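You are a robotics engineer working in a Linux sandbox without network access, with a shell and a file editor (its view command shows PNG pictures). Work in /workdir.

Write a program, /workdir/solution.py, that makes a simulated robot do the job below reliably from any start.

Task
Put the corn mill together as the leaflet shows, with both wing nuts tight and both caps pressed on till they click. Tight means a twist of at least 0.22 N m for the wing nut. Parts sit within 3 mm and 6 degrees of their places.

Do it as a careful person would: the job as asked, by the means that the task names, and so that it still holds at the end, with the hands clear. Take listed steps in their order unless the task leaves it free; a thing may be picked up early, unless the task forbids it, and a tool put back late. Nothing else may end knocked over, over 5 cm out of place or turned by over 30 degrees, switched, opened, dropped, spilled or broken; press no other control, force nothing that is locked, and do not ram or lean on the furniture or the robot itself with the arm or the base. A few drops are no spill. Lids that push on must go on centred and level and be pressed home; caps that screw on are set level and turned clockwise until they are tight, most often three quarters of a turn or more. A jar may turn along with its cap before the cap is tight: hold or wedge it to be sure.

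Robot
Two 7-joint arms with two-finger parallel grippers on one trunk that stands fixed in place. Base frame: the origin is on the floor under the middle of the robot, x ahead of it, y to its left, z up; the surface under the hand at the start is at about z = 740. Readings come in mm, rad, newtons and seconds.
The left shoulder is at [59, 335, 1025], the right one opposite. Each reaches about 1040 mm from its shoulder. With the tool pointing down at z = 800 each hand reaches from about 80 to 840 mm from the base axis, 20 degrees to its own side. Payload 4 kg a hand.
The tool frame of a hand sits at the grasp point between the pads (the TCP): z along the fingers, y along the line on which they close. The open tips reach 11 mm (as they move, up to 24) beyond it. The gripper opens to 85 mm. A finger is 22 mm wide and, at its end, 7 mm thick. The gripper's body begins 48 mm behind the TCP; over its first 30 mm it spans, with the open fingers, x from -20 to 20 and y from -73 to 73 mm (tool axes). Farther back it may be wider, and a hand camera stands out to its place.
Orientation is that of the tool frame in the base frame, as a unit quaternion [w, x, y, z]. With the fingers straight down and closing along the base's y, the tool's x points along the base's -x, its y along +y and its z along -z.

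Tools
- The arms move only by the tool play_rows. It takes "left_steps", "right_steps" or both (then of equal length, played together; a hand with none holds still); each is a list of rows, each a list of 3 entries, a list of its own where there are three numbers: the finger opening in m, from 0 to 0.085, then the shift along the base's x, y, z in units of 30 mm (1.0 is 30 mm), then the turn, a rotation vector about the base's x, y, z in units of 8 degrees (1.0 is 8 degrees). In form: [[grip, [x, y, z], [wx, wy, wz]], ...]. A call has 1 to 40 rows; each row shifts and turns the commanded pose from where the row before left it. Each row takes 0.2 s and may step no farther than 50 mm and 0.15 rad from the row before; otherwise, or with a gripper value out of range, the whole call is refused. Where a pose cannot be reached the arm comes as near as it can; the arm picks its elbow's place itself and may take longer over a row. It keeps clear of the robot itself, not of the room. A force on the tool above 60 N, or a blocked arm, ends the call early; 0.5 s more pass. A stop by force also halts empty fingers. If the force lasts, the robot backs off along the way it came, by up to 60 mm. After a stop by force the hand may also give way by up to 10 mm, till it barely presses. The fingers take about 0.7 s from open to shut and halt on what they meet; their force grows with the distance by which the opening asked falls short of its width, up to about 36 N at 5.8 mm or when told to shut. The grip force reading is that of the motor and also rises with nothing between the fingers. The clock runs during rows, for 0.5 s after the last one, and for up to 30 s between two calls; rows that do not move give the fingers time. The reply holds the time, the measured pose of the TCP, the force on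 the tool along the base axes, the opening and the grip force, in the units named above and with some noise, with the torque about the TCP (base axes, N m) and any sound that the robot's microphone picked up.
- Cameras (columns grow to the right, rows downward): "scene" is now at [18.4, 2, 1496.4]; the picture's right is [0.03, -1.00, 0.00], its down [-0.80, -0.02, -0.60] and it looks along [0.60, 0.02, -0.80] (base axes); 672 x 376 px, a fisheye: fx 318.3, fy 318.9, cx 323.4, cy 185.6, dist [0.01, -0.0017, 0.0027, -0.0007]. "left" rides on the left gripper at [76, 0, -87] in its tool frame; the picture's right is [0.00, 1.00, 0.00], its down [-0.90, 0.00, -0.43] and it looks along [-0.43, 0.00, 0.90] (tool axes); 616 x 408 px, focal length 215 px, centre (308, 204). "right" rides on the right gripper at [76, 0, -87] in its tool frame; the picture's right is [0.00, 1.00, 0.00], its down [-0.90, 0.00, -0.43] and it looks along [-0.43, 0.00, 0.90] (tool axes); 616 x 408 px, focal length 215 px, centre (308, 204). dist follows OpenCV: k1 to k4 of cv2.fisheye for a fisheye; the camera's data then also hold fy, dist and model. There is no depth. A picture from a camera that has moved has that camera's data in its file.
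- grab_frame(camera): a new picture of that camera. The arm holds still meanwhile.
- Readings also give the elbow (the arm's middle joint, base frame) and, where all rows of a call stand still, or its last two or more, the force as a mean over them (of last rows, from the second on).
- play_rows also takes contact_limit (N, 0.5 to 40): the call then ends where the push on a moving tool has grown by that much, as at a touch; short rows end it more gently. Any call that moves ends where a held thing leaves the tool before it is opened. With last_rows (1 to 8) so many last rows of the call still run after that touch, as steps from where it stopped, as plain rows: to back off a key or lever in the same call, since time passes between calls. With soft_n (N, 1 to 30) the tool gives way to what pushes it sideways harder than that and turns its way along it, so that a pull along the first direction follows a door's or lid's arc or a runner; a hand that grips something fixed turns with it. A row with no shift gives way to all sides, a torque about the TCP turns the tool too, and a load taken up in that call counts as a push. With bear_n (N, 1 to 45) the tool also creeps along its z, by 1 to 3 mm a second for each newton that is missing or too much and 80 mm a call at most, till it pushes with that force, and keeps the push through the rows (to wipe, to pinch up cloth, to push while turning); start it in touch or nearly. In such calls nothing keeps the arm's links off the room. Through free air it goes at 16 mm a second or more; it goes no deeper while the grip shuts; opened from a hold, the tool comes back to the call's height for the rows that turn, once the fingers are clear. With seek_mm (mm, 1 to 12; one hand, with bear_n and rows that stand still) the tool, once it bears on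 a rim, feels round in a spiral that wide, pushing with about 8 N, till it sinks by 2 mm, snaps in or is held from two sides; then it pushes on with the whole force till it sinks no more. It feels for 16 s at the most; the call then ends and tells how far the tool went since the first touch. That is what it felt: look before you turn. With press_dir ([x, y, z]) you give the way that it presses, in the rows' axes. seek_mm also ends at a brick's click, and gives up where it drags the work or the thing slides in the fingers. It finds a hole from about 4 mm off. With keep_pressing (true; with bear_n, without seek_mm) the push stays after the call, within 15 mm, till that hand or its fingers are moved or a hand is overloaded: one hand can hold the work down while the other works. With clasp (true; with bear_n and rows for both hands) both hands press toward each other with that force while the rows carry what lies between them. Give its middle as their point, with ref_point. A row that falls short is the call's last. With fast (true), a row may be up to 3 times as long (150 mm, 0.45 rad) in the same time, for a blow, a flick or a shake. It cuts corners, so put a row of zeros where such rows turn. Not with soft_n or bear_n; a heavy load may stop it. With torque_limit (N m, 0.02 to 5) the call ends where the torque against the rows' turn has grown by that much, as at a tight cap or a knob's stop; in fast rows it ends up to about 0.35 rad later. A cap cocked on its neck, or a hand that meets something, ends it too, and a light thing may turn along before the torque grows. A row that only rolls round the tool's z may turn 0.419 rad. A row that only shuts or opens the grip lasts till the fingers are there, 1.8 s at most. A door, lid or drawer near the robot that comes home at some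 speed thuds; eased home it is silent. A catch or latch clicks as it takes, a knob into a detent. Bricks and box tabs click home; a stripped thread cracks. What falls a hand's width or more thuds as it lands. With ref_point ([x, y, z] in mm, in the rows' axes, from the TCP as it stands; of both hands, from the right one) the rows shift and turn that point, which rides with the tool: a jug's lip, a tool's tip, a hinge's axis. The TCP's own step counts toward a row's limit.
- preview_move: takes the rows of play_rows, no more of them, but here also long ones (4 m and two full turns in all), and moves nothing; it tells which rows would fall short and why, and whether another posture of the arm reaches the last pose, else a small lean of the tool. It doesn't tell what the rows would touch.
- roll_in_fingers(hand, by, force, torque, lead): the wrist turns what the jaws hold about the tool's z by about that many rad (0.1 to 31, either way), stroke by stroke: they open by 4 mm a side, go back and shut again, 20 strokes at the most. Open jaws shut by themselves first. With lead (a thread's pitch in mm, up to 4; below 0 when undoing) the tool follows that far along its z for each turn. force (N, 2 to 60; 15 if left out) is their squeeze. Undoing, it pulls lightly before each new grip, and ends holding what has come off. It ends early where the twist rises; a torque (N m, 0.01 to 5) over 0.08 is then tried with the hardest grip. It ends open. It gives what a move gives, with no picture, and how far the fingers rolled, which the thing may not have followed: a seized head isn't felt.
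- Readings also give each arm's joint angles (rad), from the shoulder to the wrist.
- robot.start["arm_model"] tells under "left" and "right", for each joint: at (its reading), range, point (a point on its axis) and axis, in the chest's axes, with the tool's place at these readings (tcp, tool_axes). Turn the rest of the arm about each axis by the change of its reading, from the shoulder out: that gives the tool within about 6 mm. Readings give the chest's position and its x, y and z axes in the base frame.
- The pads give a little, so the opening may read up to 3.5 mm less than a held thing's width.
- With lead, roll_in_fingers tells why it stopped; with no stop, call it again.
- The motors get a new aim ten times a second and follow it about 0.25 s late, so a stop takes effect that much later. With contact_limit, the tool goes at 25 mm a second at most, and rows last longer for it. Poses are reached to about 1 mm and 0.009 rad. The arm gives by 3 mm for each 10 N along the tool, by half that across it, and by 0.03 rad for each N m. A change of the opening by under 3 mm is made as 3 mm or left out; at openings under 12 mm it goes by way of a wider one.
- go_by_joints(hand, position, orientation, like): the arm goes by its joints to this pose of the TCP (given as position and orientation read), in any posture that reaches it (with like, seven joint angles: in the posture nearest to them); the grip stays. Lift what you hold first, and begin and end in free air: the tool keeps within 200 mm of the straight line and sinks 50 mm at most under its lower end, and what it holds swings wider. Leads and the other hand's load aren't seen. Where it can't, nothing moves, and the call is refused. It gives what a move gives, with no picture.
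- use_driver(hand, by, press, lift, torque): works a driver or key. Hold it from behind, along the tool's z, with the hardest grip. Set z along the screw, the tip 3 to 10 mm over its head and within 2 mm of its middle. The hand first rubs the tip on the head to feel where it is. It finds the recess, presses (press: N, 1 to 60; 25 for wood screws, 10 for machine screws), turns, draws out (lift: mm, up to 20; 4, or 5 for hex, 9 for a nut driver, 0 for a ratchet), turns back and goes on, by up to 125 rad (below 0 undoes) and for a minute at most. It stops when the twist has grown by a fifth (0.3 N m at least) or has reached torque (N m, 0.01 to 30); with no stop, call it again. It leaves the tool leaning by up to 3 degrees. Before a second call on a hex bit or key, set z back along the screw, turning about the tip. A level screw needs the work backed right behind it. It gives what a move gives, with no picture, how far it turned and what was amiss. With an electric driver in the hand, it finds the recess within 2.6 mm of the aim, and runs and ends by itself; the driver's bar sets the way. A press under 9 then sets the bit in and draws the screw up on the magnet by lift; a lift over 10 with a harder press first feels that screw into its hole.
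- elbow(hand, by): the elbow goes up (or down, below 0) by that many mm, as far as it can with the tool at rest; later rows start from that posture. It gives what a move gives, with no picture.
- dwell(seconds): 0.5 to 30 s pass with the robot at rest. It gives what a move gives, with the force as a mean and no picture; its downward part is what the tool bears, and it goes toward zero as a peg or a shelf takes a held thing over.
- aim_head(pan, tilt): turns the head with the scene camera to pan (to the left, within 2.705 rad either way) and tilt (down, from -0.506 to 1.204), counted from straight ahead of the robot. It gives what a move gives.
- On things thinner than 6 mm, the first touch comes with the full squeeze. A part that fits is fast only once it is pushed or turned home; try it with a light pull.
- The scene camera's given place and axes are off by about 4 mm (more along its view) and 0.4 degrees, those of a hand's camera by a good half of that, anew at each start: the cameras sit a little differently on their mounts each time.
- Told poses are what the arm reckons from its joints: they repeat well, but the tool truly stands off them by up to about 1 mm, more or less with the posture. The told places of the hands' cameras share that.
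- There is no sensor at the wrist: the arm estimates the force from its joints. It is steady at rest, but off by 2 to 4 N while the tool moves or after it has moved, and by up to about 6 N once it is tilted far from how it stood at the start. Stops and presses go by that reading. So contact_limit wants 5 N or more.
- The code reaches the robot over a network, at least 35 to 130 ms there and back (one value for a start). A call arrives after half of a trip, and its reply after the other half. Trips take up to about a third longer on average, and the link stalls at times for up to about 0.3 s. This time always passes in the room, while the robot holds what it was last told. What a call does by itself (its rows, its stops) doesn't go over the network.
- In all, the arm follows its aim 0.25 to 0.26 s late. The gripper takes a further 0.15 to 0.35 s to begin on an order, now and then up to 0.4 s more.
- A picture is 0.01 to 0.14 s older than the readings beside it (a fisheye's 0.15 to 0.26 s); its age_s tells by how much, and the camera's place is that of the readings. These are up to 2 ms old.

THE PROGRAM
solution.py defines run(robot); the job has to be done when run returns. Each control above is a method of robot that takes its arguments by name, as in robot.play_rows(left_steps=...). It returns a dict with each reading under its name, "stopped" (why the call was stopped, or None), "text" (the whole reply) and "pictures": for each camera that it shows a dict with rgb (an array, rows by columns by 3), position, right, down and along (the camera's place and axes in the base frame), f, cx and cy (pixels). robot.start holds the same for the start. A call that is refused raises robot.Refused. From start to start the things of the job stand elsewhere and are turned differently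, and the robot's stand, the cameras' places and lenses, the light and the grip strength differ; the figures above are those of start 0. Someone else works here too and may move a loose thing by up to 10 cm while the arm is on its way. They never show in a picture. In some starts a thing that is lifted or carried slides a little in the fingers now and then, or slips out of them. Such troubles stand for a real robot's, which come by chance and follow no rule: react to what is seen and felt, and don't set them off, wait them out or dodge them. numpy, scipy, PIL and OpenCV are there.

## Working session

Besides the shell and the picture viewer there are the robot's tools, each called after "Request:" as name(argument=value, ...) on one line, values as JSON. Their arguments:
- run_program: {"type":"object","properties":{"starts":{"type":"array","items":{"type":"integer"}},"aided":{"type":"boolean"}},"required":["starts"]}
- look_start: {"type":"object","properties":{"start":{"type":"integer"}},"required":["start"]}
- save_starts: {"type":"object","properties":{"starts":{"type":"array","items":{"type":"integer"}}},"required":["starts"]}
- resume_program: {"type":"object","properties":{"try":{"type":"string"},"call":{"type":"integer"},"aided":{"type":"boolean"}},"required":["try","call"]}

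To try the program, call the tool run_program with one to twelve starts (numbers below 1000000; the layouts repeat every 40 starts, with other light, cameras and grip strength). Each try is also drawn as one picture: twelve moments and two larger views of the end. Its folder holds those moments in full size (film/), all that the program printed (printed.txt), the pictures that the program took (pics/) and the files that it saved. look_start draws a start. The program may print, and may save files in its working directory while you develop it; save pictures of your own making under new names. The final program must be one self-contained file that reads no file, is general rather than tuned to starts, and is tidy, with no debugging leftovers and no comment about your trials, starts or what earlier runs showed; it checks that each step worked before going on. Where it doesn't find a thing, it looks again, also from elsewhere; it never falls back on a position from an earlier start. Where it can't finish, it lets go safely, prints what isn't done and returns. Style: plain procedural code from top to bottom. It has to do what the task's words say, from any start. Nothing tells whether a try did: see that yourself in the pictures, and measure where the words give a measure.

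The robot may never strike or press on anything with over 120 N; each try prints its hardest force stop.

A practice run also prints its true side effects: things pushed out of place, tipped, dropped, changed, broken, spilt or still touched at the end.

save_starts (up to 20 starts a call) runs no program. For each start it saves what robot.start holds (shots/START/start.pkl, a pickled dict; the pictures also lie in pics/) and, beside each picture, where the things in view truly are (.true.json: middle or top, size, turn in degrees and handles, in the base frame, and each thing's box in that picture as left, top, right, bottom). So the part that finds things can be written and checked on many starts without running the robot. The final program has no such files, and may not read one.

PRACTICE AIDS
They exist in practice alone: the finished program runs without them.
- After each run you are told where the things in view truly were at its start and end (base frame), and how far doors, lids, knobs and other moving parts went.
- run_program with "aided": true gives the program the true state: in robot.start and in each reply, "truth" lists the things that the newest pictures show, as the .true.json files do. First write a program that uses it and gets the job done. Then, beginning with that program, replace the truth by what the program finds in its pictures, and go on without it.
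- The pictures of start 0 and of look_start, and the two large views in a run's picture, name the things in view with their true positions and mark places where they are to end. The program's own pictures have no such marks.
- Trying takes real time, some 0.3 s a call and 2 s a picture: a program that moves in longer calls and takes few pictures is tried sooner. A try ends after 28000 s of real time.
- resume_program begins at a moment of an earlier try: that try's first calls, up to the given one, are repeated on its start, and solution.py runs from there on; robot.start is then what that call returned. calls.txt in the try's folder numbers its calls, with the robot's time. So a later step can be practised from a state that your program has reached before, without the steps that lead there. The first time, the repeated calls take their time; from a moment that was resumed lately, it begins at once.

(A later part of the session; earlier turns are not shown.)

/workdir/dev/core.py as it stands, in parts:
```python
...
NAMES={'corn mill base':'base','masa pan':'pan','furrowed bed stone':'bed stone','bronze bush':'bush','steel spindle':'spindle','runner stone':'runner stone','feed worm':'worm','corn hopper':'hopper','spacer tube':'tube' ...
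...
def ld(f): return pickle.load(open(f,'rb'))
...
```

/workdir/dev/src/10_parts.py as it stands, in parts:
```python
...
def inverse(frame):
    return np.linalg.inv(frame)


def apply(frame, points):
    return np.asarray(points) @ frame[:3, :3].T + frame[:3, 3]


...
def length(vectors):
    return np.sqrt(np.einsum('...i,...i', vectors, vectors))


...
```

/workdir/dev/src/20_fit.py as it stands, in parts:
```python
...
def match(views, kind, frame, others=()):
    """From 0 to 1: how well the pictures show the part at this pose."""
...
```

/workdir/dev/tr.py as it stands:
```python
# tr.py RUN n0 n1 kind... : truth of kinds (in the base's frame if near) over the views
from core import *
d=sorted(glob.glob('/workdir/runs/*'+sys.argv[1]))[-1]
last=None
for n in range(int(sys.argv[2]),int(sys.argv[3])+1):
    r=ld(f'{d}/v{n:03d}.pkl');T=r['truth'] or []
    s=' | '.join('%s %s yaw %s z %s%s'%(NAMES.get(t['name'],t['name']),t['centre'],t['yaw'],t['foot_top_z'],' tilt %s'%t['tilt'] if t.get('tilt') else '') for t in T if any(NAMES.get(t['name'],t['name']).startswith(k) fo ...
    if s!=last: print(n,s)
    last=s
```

```bash
cd /workdir/dev && W=190 ./st 024_start3 4 16; echo; W=190 ./st 024_start2 2 1000 | grep -v "inf None" | head -70
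```

```text
== step 4 runner stone call 110 t 217.7
   measured base 42 [ 0.03 -0.04 0. ] <643.1 62.8 750.0 yaw -89.2> 0.76
   lean [41, 42] [-1.86 0.27] 0.3724 0.2868
   plan runner stone 6.257 (left 55 195 38 0 75) <643.1 62.8 798.0 yaw -178.7>
   sight runner stone [43] 1.19 [0.78] <458.8 428.9 750.0 yaw 77.4> [-0.04 -0.47 0. ]
      askew runner stone 1.146 1.176 1.094 <458.5 428.4 749.4 yaw 77.1 tilt 0.5>
   sight runner stone [43, 44] 1.15 [0.78 0.71] <458.6 428.8 750.0 yaw 77.3> [-0.16 -0.1 0. ]
   gripped runner stone 45 54.1 moved [ 0.08 -0.28 0. ] held [25.2 0.01 40.71] 0.67
== step 4h runner stone call 125 t 251.8
TROUBLE the runner stone sits badly in the fingers 46
   load 47 slide 0 gain 0 
   measured base 49 [-0.43 -0.58 0. ] <642.7 62.2 750.0 yaw -88.9> 0.69
   lean [48, 49] [-1.33 0.27] 0.3348 0.291
   plan runner stone 5.885 (left 55 195 38 0 75) <642.7 62.2 798.0 yaw -178.5>
   sight runner stone [50] 1.17 [0.76] <458.9 428.9 750.0 yaw 76.9 tilt 0.1> [0.2 0.35 0. ]
      askew runner stone 1.149 1.167 1.074 <458.8 428.9 749.6 yaw 77.1 tilt 0.8>

== step 2 bush call 72 t 156.6
   plan bush 2.682 (left 22 109.8 10 0 42) <518.9 126.5 800.0 yaw -40.3>
   plan bush 2.826 (left 22 184.8 0 0 42) <518.9 126.5 800.0 yaw -55.3>
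   sight bush [29] 1.14 [0.75] <402.2 201.9 750.0> [-0.15 -0.07 0. ]
      askew bush 1.053 1.121 1.892 <401.9 202.9 748.6 yaw 0.0 tilt 2.7>
   sight bush [29, 30] 1.05 [0.75 0.64] <402.3 201.6 750.0> [ 0.06 -0.29 0. ]
   gripped bush 31 21.3 moved [-0.1 -0.03 0. ] held [ 7.43 0.36 37.48] 0.56
== step 2h bush call 81 t 171.1
    #82 173.1 l  [517.4 127.9 886.5] yaw 119.2 F [-0.2 1.2 -1.9] Tz 0.1 gap 0 | STOP8: the held thing left the tool
TROUBLE the bush slipped out of the fingers 32
   plan bush 2.308 (left 22 169.8 0 0 42) <518.9 126.5 800.0 yaw -40.3>
   sight bush [33] 1.19 [0.79] <406.4 152.2 750.0> [-0.1 0.18 0. ]
      askew bush 1.113 1.115 1.19 <405.5 152.1 749.3 yaw 0.0 tilt 2.7>
   sight bush [33, 34] 1.11 [0.79 0.68] <406.5 152.0 750.0> [ 0.15 -0.19 0. ]
   gripped bush 35 21.3 moved [0.14 0.1 0. ] held [ 0.33 -0.35 37.1 ] 0.54
== step 2h bush call 93 t 186.7
   load 36 slide -1.5 gain 0.01 
   measured base 36 [-0.17 0.37 0. ] <518.8 126.4 750.0 yaw -85.1> 0.78
   measured bed stone 36 [ 0.14 -0.6 0. ] <0.2 0.0 24.0 yaw 74.3> 0.52
    #97 191.2 l cont=9 [517.9 126.7 855.1] yaw 124.8 F [-1.1 0. 0.7] Tz 0.05 gap 0 | STOP1: the held thing left the tool
TROUBLE the bush slipped out of the fingers 37
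   seek bush [517.02 127.11 750. ] [38, 39, 40]
   seek bush [558.94 129.25 750. ] [41, 42, 43]
   seek bush [369.62 113.19 750. ] [44, 45, 46]
   seek bush [542.89 318.57 750. ] [47, 48, 49]
   seek bush [575. -60.07 750. ] [50, 51, 52] (0.5072 <711.8 97.3 746.7 yaw -141.4 tilt 71.9>)
   seek bush [353.57 302.52 750. ] [53, 54, 55] (0.5072 <711.8 97.3 746.7 yaw -141.4 tilt 71.9>)
   seek bush [385.68 -76.13 750. ] [56, 57, 58] (0.5072 <711.8 97.3 746.7 yaw -141.4 tilt 71.9>)
   seek bush [526.84 507.89 750. ] [59, 60, 61] (0.5072 <711.8 97.3 746.7 yaw -141.4 tilt 71.9>)
   seek bush [ 591.05 -249.39 750. ] [62, 63, 64] (0.5949 <594.7 -120.2 750.0>)
   seek bush [337.52 491.84 750. ] [65, 66, 67] (0.5949 <594.7 -120.2 750.0>)
   seek bush [ 401.73 -265.45 750. ] [68, 69, 70] (0.5949 <594.7 -120.2 750.0>)
   plan tube 2.411 (left 18 274.8 10 0 38) <497.1 384.9 750.0>
   sight tube [71] 1.18 [0.82] <587.7 -97.7 750.0> [-0.55 0.46 0. ]
      askew tube 1.044 1.06 0.713 <588.6 -98.6 749.4 yaw 0.0 tilt 0.5>
   sight tube [71, 72] 1.04 [0.82 0.64] <588.0 -97.8 750.0> [ 0.35 -0.08 0. ]
   gripped tube 73 17.9 moved [-0.03 0.58 -0. ] held [ 21.99 -0.37 118.99] 0.37
   load 74 slide 0 gain 0 
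   plan bush 5.828 (left 22 94.85 -10 1 42) <518.8 126.3 800.0 yaw 4.9>
   sight bush [75] 0.01 [0.01] <602.7 -129.1 750.0> [ 7.94 -8.93 0. ]
   seek bush [ 594.73 -120.18 750. ] [76, 77, 78]
   seek bush [575. -60.07 750. ] [79, 80, 81] (0.521 <711.7 97.2 746.8 yaw -141.4 tilt 71.9>)
   seek bush [ 591.05 -249.39 750. ] [82, 83, 84] (0.521 <711.7 97.2 746.8 yaw -141.4 tilt 71.9>)
   seek bush [385.68 -76.13 750. ] [85, 86, 87] (0.521 <711.7 97.2 746.8 yaw -141.4 tilt 71.9>)
   seek bush [ 401.73 -265.45 750. ] [88, 89, 90] (0.521 <711.7 97.2 746.8 yaw -141.4 tilt 71.9>)
   seek bush [558.94 129.25 750. ] [91, 92, 93] (0.521 <711.7 97.2 746.8 yaw -141.4 tilt 71.9>)
   seek bush [369.62 113.19 750. ] [94, 95, 96] (0.521 <711.7 97.2 746.8 yaw -141.4 tilt 71.9>)
   seek bush [542.89 318.57 750. ] [97, 98, 99] (0.521 <711.7 97.2 746.8 yaw -141.4 tilt 71.9>)
   seek bush [353.57 302.52 750. ] [100, 101, 102] (0.521 <711.7 97.2 746.8 yaw -141.4 tilt 71.9>)
   seek bush [526.84 507.89 750. ] [103, 104, 105] (0.521 <711.7 97.2 746.8 yaw -141.4 tilt 71.9>)
   seek bush [337.52 491.84 750. ] [106, 107, 108] (0.521 <711.7 97.2 746.8 yaw -141.4 tilt 71.9>)
   plan bush 10.84 (left 22 90 20 0 42) <438.0 -101.8 750.0 yaw 105.0>
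   sight bush [109] 0 [0.] <720.2 105.9 746.8 yaw -137.6 tilt 72.0> [8.54 8.7 0. ]
   seek bush [705.78 104.63 750. ] [110] (0.5013 <838.2 133.5 750.7 yaw 2.9 tilt 88.4>)
   seek bush [558.94 129.25 750. ] [111, 112, 113] (0.5013 <838.2 133.5 750.7 yaw 2.9 tilt 88.4>)
   seek bush [575. -60.07 750. ] [114, 115, 116] (0.4909 <411.4 115.8 761.1 yaw -54.6 tilt 90.9>)
   seek bush [542.89 318.57 750. ] [117, 118, 119] (0.4909 <411.4 115.8 761.1 yaw -54.6 tilt 90.9>)
   seek bush [369.62 113.19 750. ] [120, 121, 122] (0.4909 <411.4 115.8 761.1 yaw -54.6 tilt 90.9>)
   seek bush [385.68 -76.13 750. ] [123, 124, 125] (0.4909 <411.4 115.8 761.1 yaw -54.6 tilt 90.9>)
   seek bush [ 591.05 -249.39 750. ] [126, 127, 128] (0.4909 <411.4 115.8 761.1 yaw -54.6 tilt 90.9>)
   seek bush [353.57 302.52 750. ] [129, 130, 131] (0.4909 <411.4 115.8 761.1 yaw -54.6 tilt 90.9>)
   seek bush [526.84 507.89 750. ] [132, 133, 134] (0.4909 <411.4 115.8 761.1 yaw -54.6 tilt 90.9>)
   seek bush [ 401.73 -265.45 750. ] [135, 136, 137] (0.4909 <411.4 115.8 761.1 yaw -54.6 tilt 90.9>)
   seek bush [337.52 491.84 750. ] [138, 139, 140] (0.4909 <411.4 115.8 761.1 yaw -54.6 tilt 90.9>)
TROUBLE no hand can bring the bush to its place 141
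TROUBLE no hand can bring the bush to its place 142
TROUBLE no hand can bring the bush to its place 143
Traceback (most recent call last):
  File "solution.py", line 2269, in run
    do_step(job, step)
```

```bash
cd /workdir/dev && export OMP_NUM_THREADS=1; python3 tr.py 024_start2 29 45 bush | cut -c1-220; python3 vw.py 024_start2 32 37 38 40
```

```text
29 bush [402.0, 202.0, 760.0] yaw -85.0 z [750.0, 770.0] | bush [406.0, 152.0, 760.0] yaw -85.0 z [750.0, 770.0]
32 bush [512.0, 188.0, 780.0] yaw 19.0 z [766.0, 795.0] tilt 84 | bush [406.0, 152.0, 760.0] yaw -85.0 z [750.0, 770.0]
36 bush [512.0, 188.0, 780.0] yaw 19.0 z [766.0, 795.0] tilt 84 | bush [518.0, 128.0, 840.0] yaw -130.0 z [829.0, 850.0] tilt 1
37 bush [512.0, 188.0, 780.0] yaw 19.0 z [766.0, 795.0] tilt 85 | bush [516.0, 125.0, 817.0] yaw -127.0 z [801.0, 834.0] tilt 41
```

View /tmp/m.png

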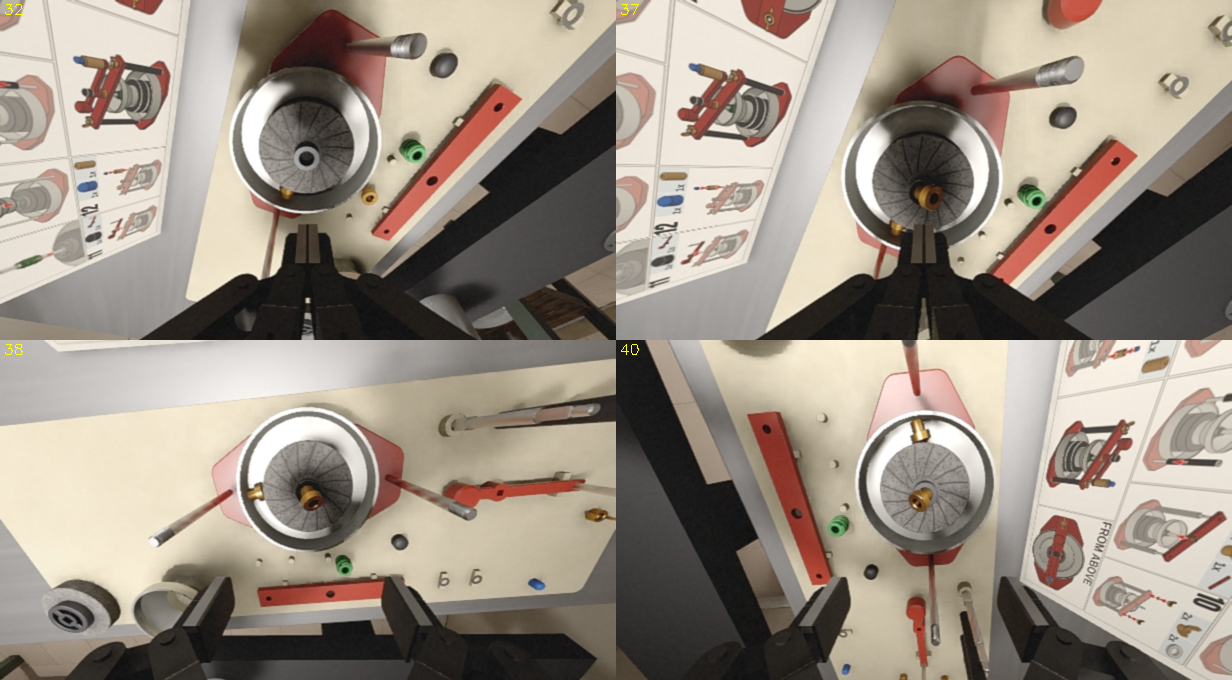

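```bash
cd /workdir/dev && grep -E "left the tool|gripped|SLID" ../runs/02[1-4]*/log.txt | grep -B1 -E "left the tool|SLID" | sed 's/..\/runs\///; s/log.txt//' | cut -c1-170; W=190 ./st 024_start10 13 1000 | grep -v "inf None" | head -30
```

```text
021_start0/:   gripped runner stone 43 54 moved [-0.69 -0.2 0. ] held [17.48 -0.23 45.3 ] [17.93 -0.23 45.73] 0.6
021_start0/:    #121 230 l  [508.5 438.1 838.2] yaw -149.1 F [-0.6 -1.4 1.5] Tz -0.09 gap 4.4 | stopped in row 6 (left hand): the held thing left the tool; the commanded 
--
021_start0/:   gripped washer 94 16 moved [-0.09 -0.47 0. ] held [-1.37 0.5 23.51] [-1.45 0.56 23.56] 0.24
021_start0/:    #350 607.9 r  [ 522.4 -196.9 777. ] yaw -176.0 F [ 1.1 0.9 -0.6] Tz 0.15 gap 8.8 | stopped in row 1 (right hand): the held thing left the tool; the comman
--
021_start2/:   gripped runner stone 43 54.3 moved [-0.27 0.09 0. ] held [17.74 0.1 45.07] [17.5 0.12 45.75] 0.7
021_start2/:    #120 228.8 l  [325.7 504.6 925.4] yaw -131.7 F [-0.5 0.4 -0.8] Tz 0.2 gap 0 | stopped in row 4 (left hand): the held thing left the tool; the commanded po
--
021_start7/:   gripped bush 79 21.6 moved [0.77 0.62 0. ] held [ 2.77 0.38 38.4 ] [ 2.48 0.41 38.84] 0.54
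021_start7/:    #233 457.1 r  [437.2 140. 951.5] yaw -19.1 F [ 0.4 -0.4 0.5] Tz 0 gap 0 | stopped in row 5 (right hand): the held thing left the tool; the commanded pose 
--
023_start19/:   gripped bush 31 21.7 moved [ 0.06 -0.01 -0. ] held [-7.2 0.13 37.83] 0.39
023_start19/:   load 33 slide -3.5 gain 0.22 SLID
--
023_start19/:   gripped tube 70 17.1 moved [ 0.19 -0.34 0. ] held [-56.09 0.43 108.26] 0.44
023_start19/:    #199 399.3 l  [ 713.4 -113.8 1082.8] yaw 130.4 F [ 0.8 -1.2 2.2] Tz 0.07 gap 0 | heard: thud / stopped in row 7 (left hand): the held thing left the tool
--
023_start19/:   gripped wing nut 184 16.7 moved [-0.29 -0.22 0. ] held [-6.76 -0.11 27.13] 0.51
023_start19/:    #561 1417 r  [ 646.7 -282.9 954.7] yaw -31.7 F [ 0.7 -0.3 2. ] Tz 0.07 gap 0 | heard: thud / stopped in row 5 (right hand): the held thing left the tool;
--
023_start19/:   gripped crank 210 22 moved [ 0.2 -0.31 0. ] held [-7.99 0.06 30.3 ] 0.43
023_start19/:    #681 1724 l  [ 642.5 -150.4 821.3] yaw 82.8 F [2.1 1.6 2.2] Tz -0.07 gap 0 | stopped in row 6 (left hand): the held thing left the tool; the commanded po
--
023_start6/:   gripped wing nut 124 38.1 moved [-0.76 0.2 -0.24] held [-10.71 -0.04 17.55] 0.24
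023_start6/:    #433 840.8 l  [348.1 237.7 775.6] yaw -95.4 F [ 0.4 -0.6 2. ] Tz -0.06 gap 0 | stopped in row 1 (left hand): the held thing left the tool; the commanded p
--
024_start0/:   gripped pan 23 5.6 moved [-0.53 0.31 0.71] held [ -0.75 -73.43 36.09] 0.61
024_start0/:    #57 132.9 l  [603.6 509.8 824.1] yaw 63.9 F [ 0.6 -0.2 0.4] Tz 0.06 gap 0 | stopped in row 6 (left hand): the held thing left the tool; the commanded pose
--
024_start0/:   gripped tube 82 17.2 moved [-0.21 -0.82 0. ] held [-39.81 0.77 115.45] 0.33
024_start0/:   load 83 slide -12 gain 0.21 SLID
--
024_start1/:   gripped pan 19 3.6 moved [ 0.14 -0.27 0.82] held [ 0.13 74.02 36.3 ] 0.32
024_start1/:   load 20 slide -7 gain 0.29 SLID
024_start1/:   load 21 slide 4 gain 0.3 SLID
--
024_start1/:   gripped bush 87 21.2 moved [0.12 0.13 0. ] held [-0.22 -0.2 37.1 ] 0.42
024_start1/:   load 89 slide -12 gain 0.29 SLID
024_start1/:   load 90 slide -7 gain 0.3 SLID
--
024_start10/:   gripped pan 19 5.3 moved [0.04 0.46 0.59] held [ -0.64 -73.5 37.2 ] 0.58
024_start10/:    #44 110.7 l  [637.2 495.6 960.9] yaw 53.6 F [ 0.7 -0.8 -1.5] Tz -0.01 gap 0 | stopped in row 5 (left hand): the held thing left the tool; the commanded p
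--
024_start10/:   gripped wing nut 112 37 moved [-0.59 -0.1 -0. ] held [11.18 0.11 36.27] 0.69
024_start10/:    #330 658 r  [ 527. -311.9 802.2] yaw 102.7 F [-0.8 1.2 0.5] Tz -0.03 gap 0 | stopped in row 3 (right hand): the held thing left the tool; the commanded p
--
024_start16/:   gripped pan 19 3.5 moved [-0.33 0.65 0.47] held [ -0.66 -73.5 35.99] 0.61
024_start16/:   load 20 slide -7.5 gain 0.17 SLID
024_start16/:   load 21 slide 4.5 gain 0.39 SLID
--
024_start2/:   gripped pan 19 4.5 moved [0.59 0.98 0.94] held [ -1.16 -73.91 36.1 ] 0.5
024_start2/:   load 20 slide -7 gain 0.2 SLID
024_start2/:   load 21 slide 4 gain 0.2 SLID
--
024_start2/:   gripped bush 31 21.3 moved [-0.1 -0.03 0. ] held [ 7.43 0.36 37.48] 0.56
024_start2/:    #82 173.1 l  [517.4 127.9 886.5] yaw 119.2 F [-0.2 1.2 -1.9] Tz 0.1 gap 0 | stopped in row 8 (left hand): the held thing left the tool; the commanded pose
024_start2/:   gripped bush 35 21.3 moved [0.14 0.1 0. ] held [ 0.33 -0.35 37.1 ] 0.54
024_start2/:    #97 191.2 l cont=9 [517.9 126.7 855.1] yaw 124.8 F [-1.1 0. 0.7] Tz 0.05 gap 0 | stopped in row 1 (left hand): the held thing left the tool; the commanded
--
024_start3/:   gripped pan 19 3.8 moved [0. 0.08 0.4 ] held [ 0.48 -73.69 36.5 ] 0.37
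024_start3/:   load 20 slide -7 gain 0.33 SLID
024_start3/:   load 21 slide 4 gain 0.3 SLID
--
024_start4/:   gripped runner stone 45 54.3 moved [-0.64 -0.84 -0. ] held [20.55 0.43 43.2 ] 0.54
024_start4/:   load 46 slide -3.5 gain 0.25 SLID
--
024_start4/:   gripped hopper 59 5.1 moved [ 0.81 -0.24 -0.26] held [ 28.37 -50. 66.05] 0.37
024_start4/:   load 64 slide -5 gain 0.18 SLID
024_start4/:   load 66 slide 5 gain 0.2 SLID
--
024_start6/:   gripped wing nut 105 35.9 moved [ 0.14 0.07 -0. ] held [-7.56 0.19 37.76] 0.6
024_start6/:    #300 531.5 l  [ 391. -287.4 804.2] yaw 66.7 F [-0.1 1.5 0.5] Tz -0.16 gap 0 | stopped in row 3 (left hand): the held thing left the tool; the commanded po
--
024_start7/:   gripped wing nut 131 16.8 moved [0.21 0.13 0. ] held [-5.59 0.34 26.43] 0.33
024_start7/:   load 133 slide -3 gain 0.19 SLID
--
024_start7/:   gripped black cap 159 20.3 moved [-0.37 0.02 0. ] held [ 0.41 -0.08 26.7 ] 0.39
024_start7/:   load 160 slide 3.5 gain 0.23 SLID
--
024_start7/:   gripped blue cap 176 14.7 moved [ 0.23 -0.34 0. ] held [-0.39 0.3 26.8 ] 0.45
024_start7/:   load 179 slide -12 gain 0.24 SLID
--
024_start9/:   gripped pan 19 3.6 moved [ 0.03 -0.25 0.55] held [ 0.25 74.44 36.5 ] 0.32
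024_start9/:   load 20 slide -8.5 gain 0.34 SLID
024_start9/:   load 21 slide 5.5 gain 0.36 SLID
== step 13 wing nut call 320 t 639.3
   plan wing nut 6.661 (right 37 90 20 0 57) <584.6 153.2 907.2 yaw -7.5>
   sight wing nut [110] 1.33 [0.64] <527.3 -309.9 750.0 yaw 12.6> [-0.76 -0.1 0. ]
      askew wing nut 1.367 1.363 0.114 <527.2 -309.9 750.0 yaw 12.6 tilt 0.7>
   sight wing nut [110, 111] 1.37 [0.64 0.67] <527.2 -310.1 750.0 yaw 12.8> [-0.1 -0.12 0. ]
   gripped wing nut 112 37 moved [-0.59 -0.1 -0. ] held [11.18 0.11 36.27] 0.69
    #330 658 r  [ 527. -311.9 802.2] yaw 102.7 F [-0.8 1.2 0.5] Tz -0.03 gap 0 | STOP3: the held thing left the tool
TROUBLE the wing nut slipped out of the fingers 113
TROUBLE no hand can bring the wing nut to its place 114
TROUBLE no hand can bring the wing nut to its place 115
TROUBLE no hand can bring the wing nut to its place 116
TROUBLE no hand can bring the wing nut to its place 117
Traceback (most recent call last):
  File "solution.py", line 2269, in run
    do_step(job, step)
    ~~~~~~~^^^^^^^^^^^
  File "solution.py", line 2156, in do_step
    hand, thing = place_part(job, step)
                  ~~~~~~~~~~^^^^^^^^^^^
  File "solution.py", line 2139, in place_part
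    hand = fetch(job, step)
  File "solution.py", line 2105, in fetch
    rearrange(job, thing)
    ~~~~~~~~~^^^^^^^^^^^^
  File "solution.py", line 1569, in rearrange
    raise Trouble(f"no hand can bring the {thing['kind']} to its place")
<run_path>.Trouble: no hand can bring the wing nut to its place
```

```bash
cd /workdir/dev && export OMP_NUM_THREADS=1; cat > slid.py <<'E'
# slid.py PREFIX: true shift and tilt of held parts in the fingers, against the moment of gripping
from core import *
import re
for d in sorted(glob.glob('/workdir/runs/%s*'%sys.argv[1])):
    out=[];first=None
    for l in open(d+'/log.txt'):
        m=re.match(r'   gripped (\D+) (\d+) (\S+)',l);q=re.match(r'   load (\d+) slide (\S+) gain (\S+)',l)
        if 'left the tool' in l: out.append('[OUT %s]'%kind)
        if not(m or q): continue
        if m: kind=m[1];n=int(m[2]);k=0
        else: n=int(q[1]);k+=1
        r=ld(f'{d}/v{n:03d}.pkl');T=[t for t in r['truth'] or [] if NAMES.get(t['name'])==kind]
        T=[t for t in T if length(np.array(t['centre'])-r['tool'][:3,3])<110]
        if not T:
            if m: first=None
            continue
        t=min(T,key=lambda t:length(np.array(t['centre'])-r['tool'][:3,3]))
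        if m: first=apply(inverse(r['tool']),t['centre']);t0=t.get('tilt',0)
        elif first is not None and k==1:
            e=np.array(t['centre'])-apply(r['tool'],first)
            if length(e)>2.2 or (t.get('tilt',0)>2 and not t0) or float(q[3])>.17: out.append('%s#%d dz%.0f dxy%.0f t%d(saw %s %s)'%(kind[:6],n,e[2],length(e[:2]),t.get('tilt',0),q[2],q[3]))
    print(d[14:],'; '.join(out))
E
python3 slid.py '02[34]'
```

```text
023_start16 pan#20 dz-3 dxy1 t3(saw -2 0.01); runner#46 dz0 dxy1 t3(saw -1 0)
023_start19 pan#20 dz-2 dxy0 t3(saw -4 0.02); runner#51 dz-1 dxy2 t3(saw -1 0); [OUT tube]; [OUT wing nut]; [OUT crank]; grip#256 dz2 dxy1 t0(saw 4.5 0.03)
023_start5 pan#24 dz-3 dxy0 t3(saw -7 0.03)
023_start6 pan#20 dz-2 dxy1 t3(saw -0.5 0); [OUT wing nut]
024_start0 [OUT pan]; pan#31 dz-3 dxy0 t3(saw -0.5 0); tube#83 dz-15 dxy1 t0(saw -12 0.21)
024_start1 pan#20 dz-2 dxy1 t3(saw -7 0.29)
024_start10 [OUT pan]; pan#27 dz-2 dxy1 t3(saw -3 0.05); [OUT wing nut]
024_start11 pan#20 dz-2 dxy1 t3(saw -4 0.1)
024_start16 pan#20 dz-3 dxy1 t3(saw -7.5 0.17)
024_start2 pan#20 dz-2 dxy1 t3(saw -7 0.2); [OUT bush]; [OUT bush]
024_start3 pan#20 dz-3 dxy1 t3(saw -7 0.33)
024_start4 pan#20 dz-2 dxy1 t3(saw -5 0.06); runner#46 dz-3 dxy0 t2(saw -3.5 0.25); washer#113 dz2 dxy0 t0(saw 2.5 0.09)
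024_start6 pan#20 dz-3 dxy1 t3(saw -4 0.05); [OUT wing nut]
024_start7 pan#27 dz-2 dxy0 t3(saw -3.5 0.05); wing n#132 dz-3 dxy1 t3(saw -2.5 0.1)
024_start8 pan#20 dz-3 dxy1 t3(saw -5.5 0.09)
024_start9 pan#20 dz-3 dxy0 t3(saw -8.5 0.34)
```

```bash
cd /workdir/dev && export OMP_NUM_THREADS=1; W=190 ./st 024_start7 18 100; python3 tr.py 024_start7 170 200 crank blue black| cut -c1-250
```

```text
== step 18 blue cap call 611 t 1309
   measured base 173 [-0. 0.06 0. ] <525.0 88.1 750.0 yaw -94.6> 0.53
   measured crank 173 [ 1.19 -0.07 -0.45] <-0.3 0.1 159.8 yaw 0.9 tilt 0.2> 0.47
   plan blue cap 3.801 (right 14.4 265.8 0 0 34.4) <519.5 -1.7 976.0 yaw 10.4>
   sight blue cap [174] 1.11 [0.81] <526.0 -306.0 750.0> [-0.1 -0.21 0. ]
      askew blue cap 1.14 1.15 1.121 <526.1 -306.5 750.6 yaw -0.0 tilt 4.7>
   sight blue cap [174, 175] 1.14 [0.81 0.86] <526.2 -306.1 750.0> [ 0.18 -0.09 0. ]
   gripped blue cap 176 14.7 moved [ 0.23 -0.34 0. ] held [-0.39 0.3 26.8 ] 0.45
== step 18h blue cap call 625 t 1342
   load 178 slide -1 gain 0 
   measured base 178 [-0.02 -0.41 0. ] <525.0 87.7 750.0 yaw -94.3> 0.7
   measured crank 178 [ 0.44 0.2 -0.04] <-0.2 0.6 159.3 yaw 0.5 tilt 0.5> 0.5
   lower 226 -> 223.5 [ 1.61 -2.85]
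   load 179 slide -12 gain 0.24 SLID
    #633 1354 r  [ 520.6 -4. 1001. ] yaw -78.7 F [ 1.3 -3.5 5.4] Tz 0.04 gap 14.7 | heard: pop
    #634 1355 r  [ 520.2 0.4 1025.6] yaw -78.6 F [ 0.2 -1.9 1.8] Tz 0.06 gap 14.7 | heard: snap
   lower 226 -> 220 [1.08 1.89]
    #636 1360 r  [ 520.8 0.4 1008.8] yaw -78.0 F [-0.4 -1.6 0.9] Tz 0.09 gap 26.9 | heard: thud, thud
   measured base 180 [-0. 0.18 0. ] <525.0 87.9 750.0 yaw -94.3> 0.67
   measured crank 180 [-0. 0. -0.4] <-0.4 0.5 159.1 yaw 0.5 tilt 0.6> 0.45
   measured blue cap 180 [-0.12 0.09 0. ] <89.6 1.9 225.6 yaw 0.5 tilt 0.6> 0.01
   home 180 0.06509
   measured base 181 [ 0.18 -0.24 0. ] <525.2 87.6 750.0 yaw -94.5> 0.67
   measured crank 181 [ 0.04 0.04 -0.12] <-0.5 0.2 159.0 yaw 0.8 tilt 0.5> 0.52
   measured blue cap 181 [-0.07 -0.42 -0. ] <90.0 1.9 225.5 yaw 0.8 tilt 0.5> 0.17
   home 181 0.1133
   measured base 182 [-0.35 0.09 0. ] <524.8 87.7 750.0 yaw -94.3> 0.7
   measured crank 182 [0.1 0.51 0.17] <-0.8 0.9 159.0 yaw 0.5 tilt 0.4> 0.54
   measured blue cap 182 [-0.39 -0.39 0. ] <89.9 1.6 225.7 yaw 0.5 tilt 0.4> 0.07
   home 182 0.07756
TROUBLE the blue cap is not on its seat 183
   measured base 185 [0.32 0.43 0. ] <525.1 88.2 750.0 yaw -94.6> 0.52
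   measured crank 185 [ 1.23 0.25 -0.14] <-0.7 0.3 159.3 yaw 1.0 tilt 0.3> 0.47
   seek blue cap [520.24 -1.93 750. ] [186, 187]
   seek blue cap [565.18 84.15 750. ] [188]
   seek blue cap [ 551.12 -105.33 750. ] [189, 190, 191] (0.7961 <676.4 -190.6 740.0>)
   seek blue cap [375.7 98.21 750. ] [192, 193, 194] (0.7961 <676.4 -190.6 740.0>)
   seek blue cap [361.64 -91.27 750. ] [195, 196, 197] (0.7961 <676.4 -190.6 740.0>)
   seek blue cap [579.24 273.63 750. ] [198, 199, 200] (0.7961 <676.4 -190.6 740.0>)
   seek blue cap [ 537.06 -294.81 750. ] [201, 202, 203] (0.6977 <678.1 -189.5 740.0>)
   seek blue cap [389.76 287.69 750. ] [204, 205, 206] (0.6977 <678.1 -189.5 740.0>)
   seek blue cap [ 347.58 -280.75 750. ] [207, 208, 209] (0.6977 <678.1 -189.5 740.0>)
   seek blue cap [593.3 463.11 750. ] [210, 211, 212] (0.6977 <678.1 -189.5 740.0>)
   seek blue cap [403.82 477.17 750. ] [213, 214, 215] (0.6977 <678.1 -189.5 740.0>)
   plan blue cap 9.751 (right 14.4 -4.243 10 0 34.4) <520.0 -1.3 976.0 yaw 10.4>
   sight blue cap [216] 0.41 [0.3] <679.3 -191.1 740.0> [ 2.84 -0.42 0. ]
      askew blue cap 0.3686 0.6185 4.333 <680.1 -189.2 738.6 yaw 1.2 tilt 18.9>
   sight blue cap [216, 217] 0.41 [0.44 0.3 ] <681.7 -196.1 747.1 yaw -151.8 tilt 88.4> [ 2.46 -5.07 7.12]
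   seek blue cap [ 679.25 -191.06 750. ] [218, 219, 220] (1.007 <677.1 -189.8 740.0>)
   plan blue cap 9.417 (right 14.4 -4.243 20 0 34.4) <520.0 -1.3 976.0 yaw 10.4>
   sight blue cap [221] 0.55 [0.4] <675.1 -191.0 740.0> [-2.01 -1.13 0. ]
      askew blue cap 0.5072 0.5653 1.424 <675.8 -191.5 740.7 yaw 0.1 tilt 5.7>
   sight blue cap [221, 222] 0.55 [0.55 0.41] <678.7 -196.2 747.3 yaw -167.2 tilt 88.6> [ 3.55 -5.18 7.28]
   plan blue cap 10.66 (left 14.4 90 30 0 34.4) <365.7 99.0 750.0 yaw 165.0>
   sight blue cap [223] 0.73 [0.53] <678.8 -196.5 747.3 yaw -169.3 tilt 88.1> [ 0.1 -0.38 0.03]
   sight blue cap [223, 224] 0.74 [0.53 0.55] <678.6 -196.8 747.5 yaw -171.3 tilt 87.7> [-0.15 -0.29 0.2 ]
   gripped blue cap 225 14.7 moved [-0.27 0.02 -0.04] held [-5.03 0.16 25.93] 0.29
   load 226 slide 0 gain 0 
    #745 1656 l cont=9 [361. 80.6 772.3] yaw -104.8 F [-2.5 -0.8 -0.4] Tz 0.02 gap 14.7 | STOP13: force
   plan blue cap 4.492 (left 14.4 -94.24 10 0 34.4) <520.0 -1.3 976.0 yaw 160.4>
   sight blue cap [227] 1.15 [0.84] <366.1 99.9 750.0 yaw 165.0> [0.41 0.92 0. ]
      askew blue cap 1.131 1.142 1.209 <365.7 99.2 750.2 yaw 164.8 tilt 8.0>
   sight blue cap [227, 228] 1.13 [0.84 0.81] <366.1 99.8 750.0 yaw 165.0> [-0.05 -0.06 0. ]
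   gripped blue cap 229 14.7 moved [-0.05 0.5 -0. ] held [ 5.12 0.02 27.94] 0.23
== step 18h blue cap call 756 t 1677
   load 231 slide 0 gain 0 
   measured base 231 [-0. 0.36 0. ] <525.1 88.5 750.0 yaw -94.6> 0.59
   measured crank 231 [0.62 0.06 0.09] <-0.7 0.7 159.3 yaw 1.2 tilt 0.2> 0.35
    #762 1686 l cont=9 [ 520.4 -2.2 1003.7] yaw 71.2 F [-1.3 -1.5 1.1] Tz -0.02 gap 14.7 | heard: pop / STOP17: force
   lower 226 -> 225.3 [ 0.09 -1.59]
   load 232 slide 2 gain 0.07 
   measured base 233 [ 0. -0.27 0. ] <525.1 88.3 750.0 yaw -94.7> 0.55
   measured crank 233 [-0.13 -0.77 -0.7 ] <-0.5 0.8 159.3 yaw 1.2 tilt 0.7> 0.27
   measured blue cap 233 [-0.24 -0.21 -0. ] <90.5 2.3 225.3 yaw 1.2 tilt 0.7> 0.35
   home 233 0.7466
    #769 1695 l cont=8 [ 519.5 -2.6 1015. ] yaw 71.0 F [-1.9 -0.2 0.8] Tz 0.05 gap 0 | STOP9: force
    #770 1696 l bear=10 [ 519.7 -4.1 1012.5] yaw 71.0 F [-0.9 -2.7 9.3] Tz 0.25 gap 0 | heard: pop
   pressed 10 [-0.28 -1.85 -1.08]
    #771 1698 l bear=15 [ 520. -4.7 1011.2] yaw 71.0 F [-2.7 -1.2 15.2] Tz 0.16 gap 0 | heard: snap
   pressed 15 [ 0.02 -2.45 -2.38]
    #772 1701 l  [ 520.9 -1.2 1025.8] yaw 71.0 F [ 0.6 0.6 -2. ] Tz -0.16 gap 0 | heard: snap
    #776 1708 l cont=8 [525.8 88.4 972.7] yaw 71.4 F [-1.2 1. 0.7] Tz 0.25 gap 0 | STOP9: force
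    #777 1710 l bear=10 [525.7 88.3 972.4] yaw 71.4 F [-1. 0.5 9.2] Tz 0.23 gap 0 | 
   pressed 10 [ 0.41 -0.54 -0.28]
    #778 1712 l bear=15 [525.8 87.9 972.3] yaw 71.4 F [-1.9 1.8 15.7] Tz 0.13 gap 0 | 
   pressed 15 [ 0.51 -0.94 -0.38]
    #779 1714 l bear=20 [525.6 87.6 972.2] yaw 71.4 F [-2.4 2.5 20.2] Tz 0.13 gap 0 | 
   pressed 20 [ 0.31 -1.24 -0.48]
    #780 1716 l bear=25 [525.7 87.4 972.1] yaw 71.4 F [-3.6 3.2 25. ] Tz 0.12 gap 0 | 
   pressed 25 [ 0.41 -1.44 -0.58]
    #781 1718 l bear=30 [525.8 87.3 972. ] yaw 71.4 F [-4.5 4. 29.4] Tz 0.11 gap 0 | 
   pressed 30 [ 0.51 -1.54 -0.68]
Traceback (most recent call last):
  File "solution.py", line 2269, in run
    do_step(job, step)
    ~~~~~~~^^^^^^^^^^^
  File "solution.py", line 2160, in do_step
    snap_on(job, thing)
    ~~~~~~~^^^^^^^^^^^^
  File "solution.py", line 2083, in snap_on
170 crank [525.0, 68.0, 947.0] yaw -94.0 z [907.0, 988.0] tilt 2
171 crank [525.0, 70.0, 948.0] yaw -94.0 z [910.0, 986.0]
179 crank [526.0, 69.0, 947.0] yaw -93.0 z [905.0, 988.0] tilt 3
180 crank [525.0, 70.0, 948.0] yaw -94.0 z [910.0, 986.0]
```

```bash
cd /workdir/dev && export OMP_NUM_THREADS=1; sed -n '760,772p' ../runs/024_start7/calls.txt | cut -c1-250; for s in 0 1 4 6 9 11; do echo "--- $s"; for k in 16 17 18; do W=150 ./st 024_start$s $k 200 | grep -E "heard|lower|SLID|TROUBLE|== step [0-9]+h|sought" ; done; done | sed -E 's/\[[-0-9. ]+\] yaw [-0-9.]+//; s/Tz.*\|//'
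```

```text
760 1681.2 s grab_frame
761 1682.4 s play_rows
762 1686.5 s play_rows
763 1686.6 s grab_frame
764 1687.7 s play_rows
765 1688.9 s play_rows
766 1689.0 s grab_frame
767 1690.9 s play_rows
768 1692.1 s play_rows
769 1694.6 s play_rows
770 1696.4 s play_rows
771 1698.2 s play_rows
772 1700.7 s play_rows
--- 0
== step 16h black cap call 585 t 1255
   lower 182 -> 191.8 [ 0.81 -1.02]
   lower 182 -> 191.7 [ 0.48 -0.84]
   sought 183 [-0.99 1.57]
    #601 1288 l bear=20  F [ 0.2 0.9 19.5]  heard: snap
== step 17h grip call 619 t 1333
   lower 182 -> 179.7 [ 2.54 -1.05]
== step 18h blue cap call 644 t 1385
   lower 226 -> 225.1 [ 0.51 -1.8 ]
    #658 1407 r bear=10  F [ 0.6 -1.3 8.7]  heard: pop
    #660 1410 r bear=20  F [-0.2 -3.7 19.6]  heard: snap
    #669 1433 l bear=20  F [-0.5 1.8 19.3]  heard: snap
--- 1
== step 16h black cap call 649 t 1424
   lower 182 -> 183.4 [0.34 0.65]
    #662 1444 r bear=15  F [ 0.6 -0.9 15.6]  heard: snap / hardest press of base, trunk or arm so far: 84 N
== step 17h grip call 677 t 1471
   lower 182 -> 180.1 [1.2 0.29]
== step 18h blue cap call 701 t 1512
   lower 226 -> 225.2 [ 0.55 -1.24]
    #718 1539 r bear=25  F [-1.6 -6.1 24.8]  heard: snap / hardest press of base, trunk or arm so far: 
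--- 4
== step 16h black cap call 600 t 1418
   lower 182 -> 183.2 [ 0.75 -0.16]
    #615 1442 l bear=25  F [-3.4 -1. 24.9]  heard: snap
== step 17h grip call 636 t 1478
   lower 182 -> 221.6 [ 1.04 -1.02]
   lower 182 -> 179.9 [-0.61 -0.33]
== step 18h blue cap call 664 t 1539
   lower 226 -> 225 [ 1.36 -0.7 ]
    #679 1561 r bear=15  F [-0.5 -6.9 15.1]  heard: pop
    #680 1563 r bear=20  F [-1. -8.7 19.9]  heard: snap
    #681 1566 r   F [-1.6 -1.9 0.2]  heard: snap
--- 6
== step 16h black cap call 596 t 1217
   lower 182 -> 183.3 [0.84 0.11]
    #611 1240 r bear=25  F [-3.6 -2.9 24.5]  heard: snap
== step 17h grip call 628 t 1279
   lower 182 -> 206.6 [ 0.88 -1.11]
   lower 182 -> 180.4 [-0.72 -0.57]
== step 18h blue cap call 655 t 1332
   lower 226 -> 232.2 [ 1.23 -1.67]
   lower 226 -> 231.5 [ 1.24 -1.86]
   lower 226 -> 231.5 [ 2.08 -0.83]
   lower 226 -> 231.5 [ 2.51 -0.75]
   lower 226 -> 231.2 [0.05 1.42]
   lower 226 -> 231.1 [0.2 1.4]
   lower 226 -> 231.2 [-0.67 -0.32]
   lower 226 -> 231.1 [-0.83 -0.23]
   lower 226 -> 231.1 [ 0.13 -1.21]
   lower 226 -> 231.1 [-0.07 -1.14]
   lower 226 -> 230.9 [2.14 0.47]
   lower 226 -> 230.9 [2.39 0.48]
   lower 226 -> 221.4 [1.26 3.31]
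    #687 1381 r   F [ 0.2 -1.4 -2.4]  heard: thud
TROUBLE the blue cap is not on its seat 194
== step 18h blue cap call 779 t 1571
   lower 226 -> 230.5 [-0.04 -2.14]
   lower 226 -> 224.7 [-0.2 -0.98]
    #795 1595 l bear=15  F [-0.2 -1.8 14.3]  heard: pop
    #797 1599 l bear=25  F [-0.1 -1.2 23.1]  heard: snap
    #798 1601 l   F [ 1.6 -0.4 1.2]  heard: snap
--- 9
== step 16h black cap call 556 t 1182
   lower 182 -> 190.5 [0.05 0.37]
   lower 182 -> 183.1 [0.29 0.01]
    #573 1219 r bear=25  F [-4.7 -5.7 24.3]  heard: snap
== step 17h grip call 589 t 1249
   lower 182 -> 224.2 [ 1.07 -1.18]
   lower 182 -> 223.7 [ 0.4 -1.04]
    #598 1270 r bear=10 seek=4  F [-1. 0.1 2.7]  went: [0.3, -6.4, -46.9] / heard: pop / STOP3: it sank a
   sought 176.5 [ 1.8 -3.77]
    #599 1271 r   F [-0.9 0.4 1. ]  heard: snap
== step 18h blue cap call 616 t 1308
    #622 1318 r cont=9  F [-0.5 -0.5 1.4]  heard: pop / STOP14: force
   lower 226 -> 225.8 [ 0.18 -0.93]
    #624 1319 r   F [-1.1 0.4 0.3]  heard: snap
    #629 1328 r cont=8  F [-1.2 0.3 0.7]  heard: pop / STOP10: force
    #635 1338 r bear=35  F [-1.1 -7. 34.3]  heard: snap
    #644 1356 r bear=25  F [-2. -0.2 25.9]  heard: snap
--- 11
== step 16h black cap call 575 t 1201
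   lower 182 -> 183.5 [ 0.86 -1.21]
    #589 1224 l bear=20  F [-0.2 1.6 20.2]  heard: snap
== step 17h grip call 604 t 1250
   lower 182 -> 177.9 [ 0.22 -1.14]
== step 18h blue cap call 629 t 1298
   lower 226 -> 224.6 [ 0.55 -1.39]
    #646 1334 l bear=20  F [-1.5 2. 21.7]  heard: snap
```

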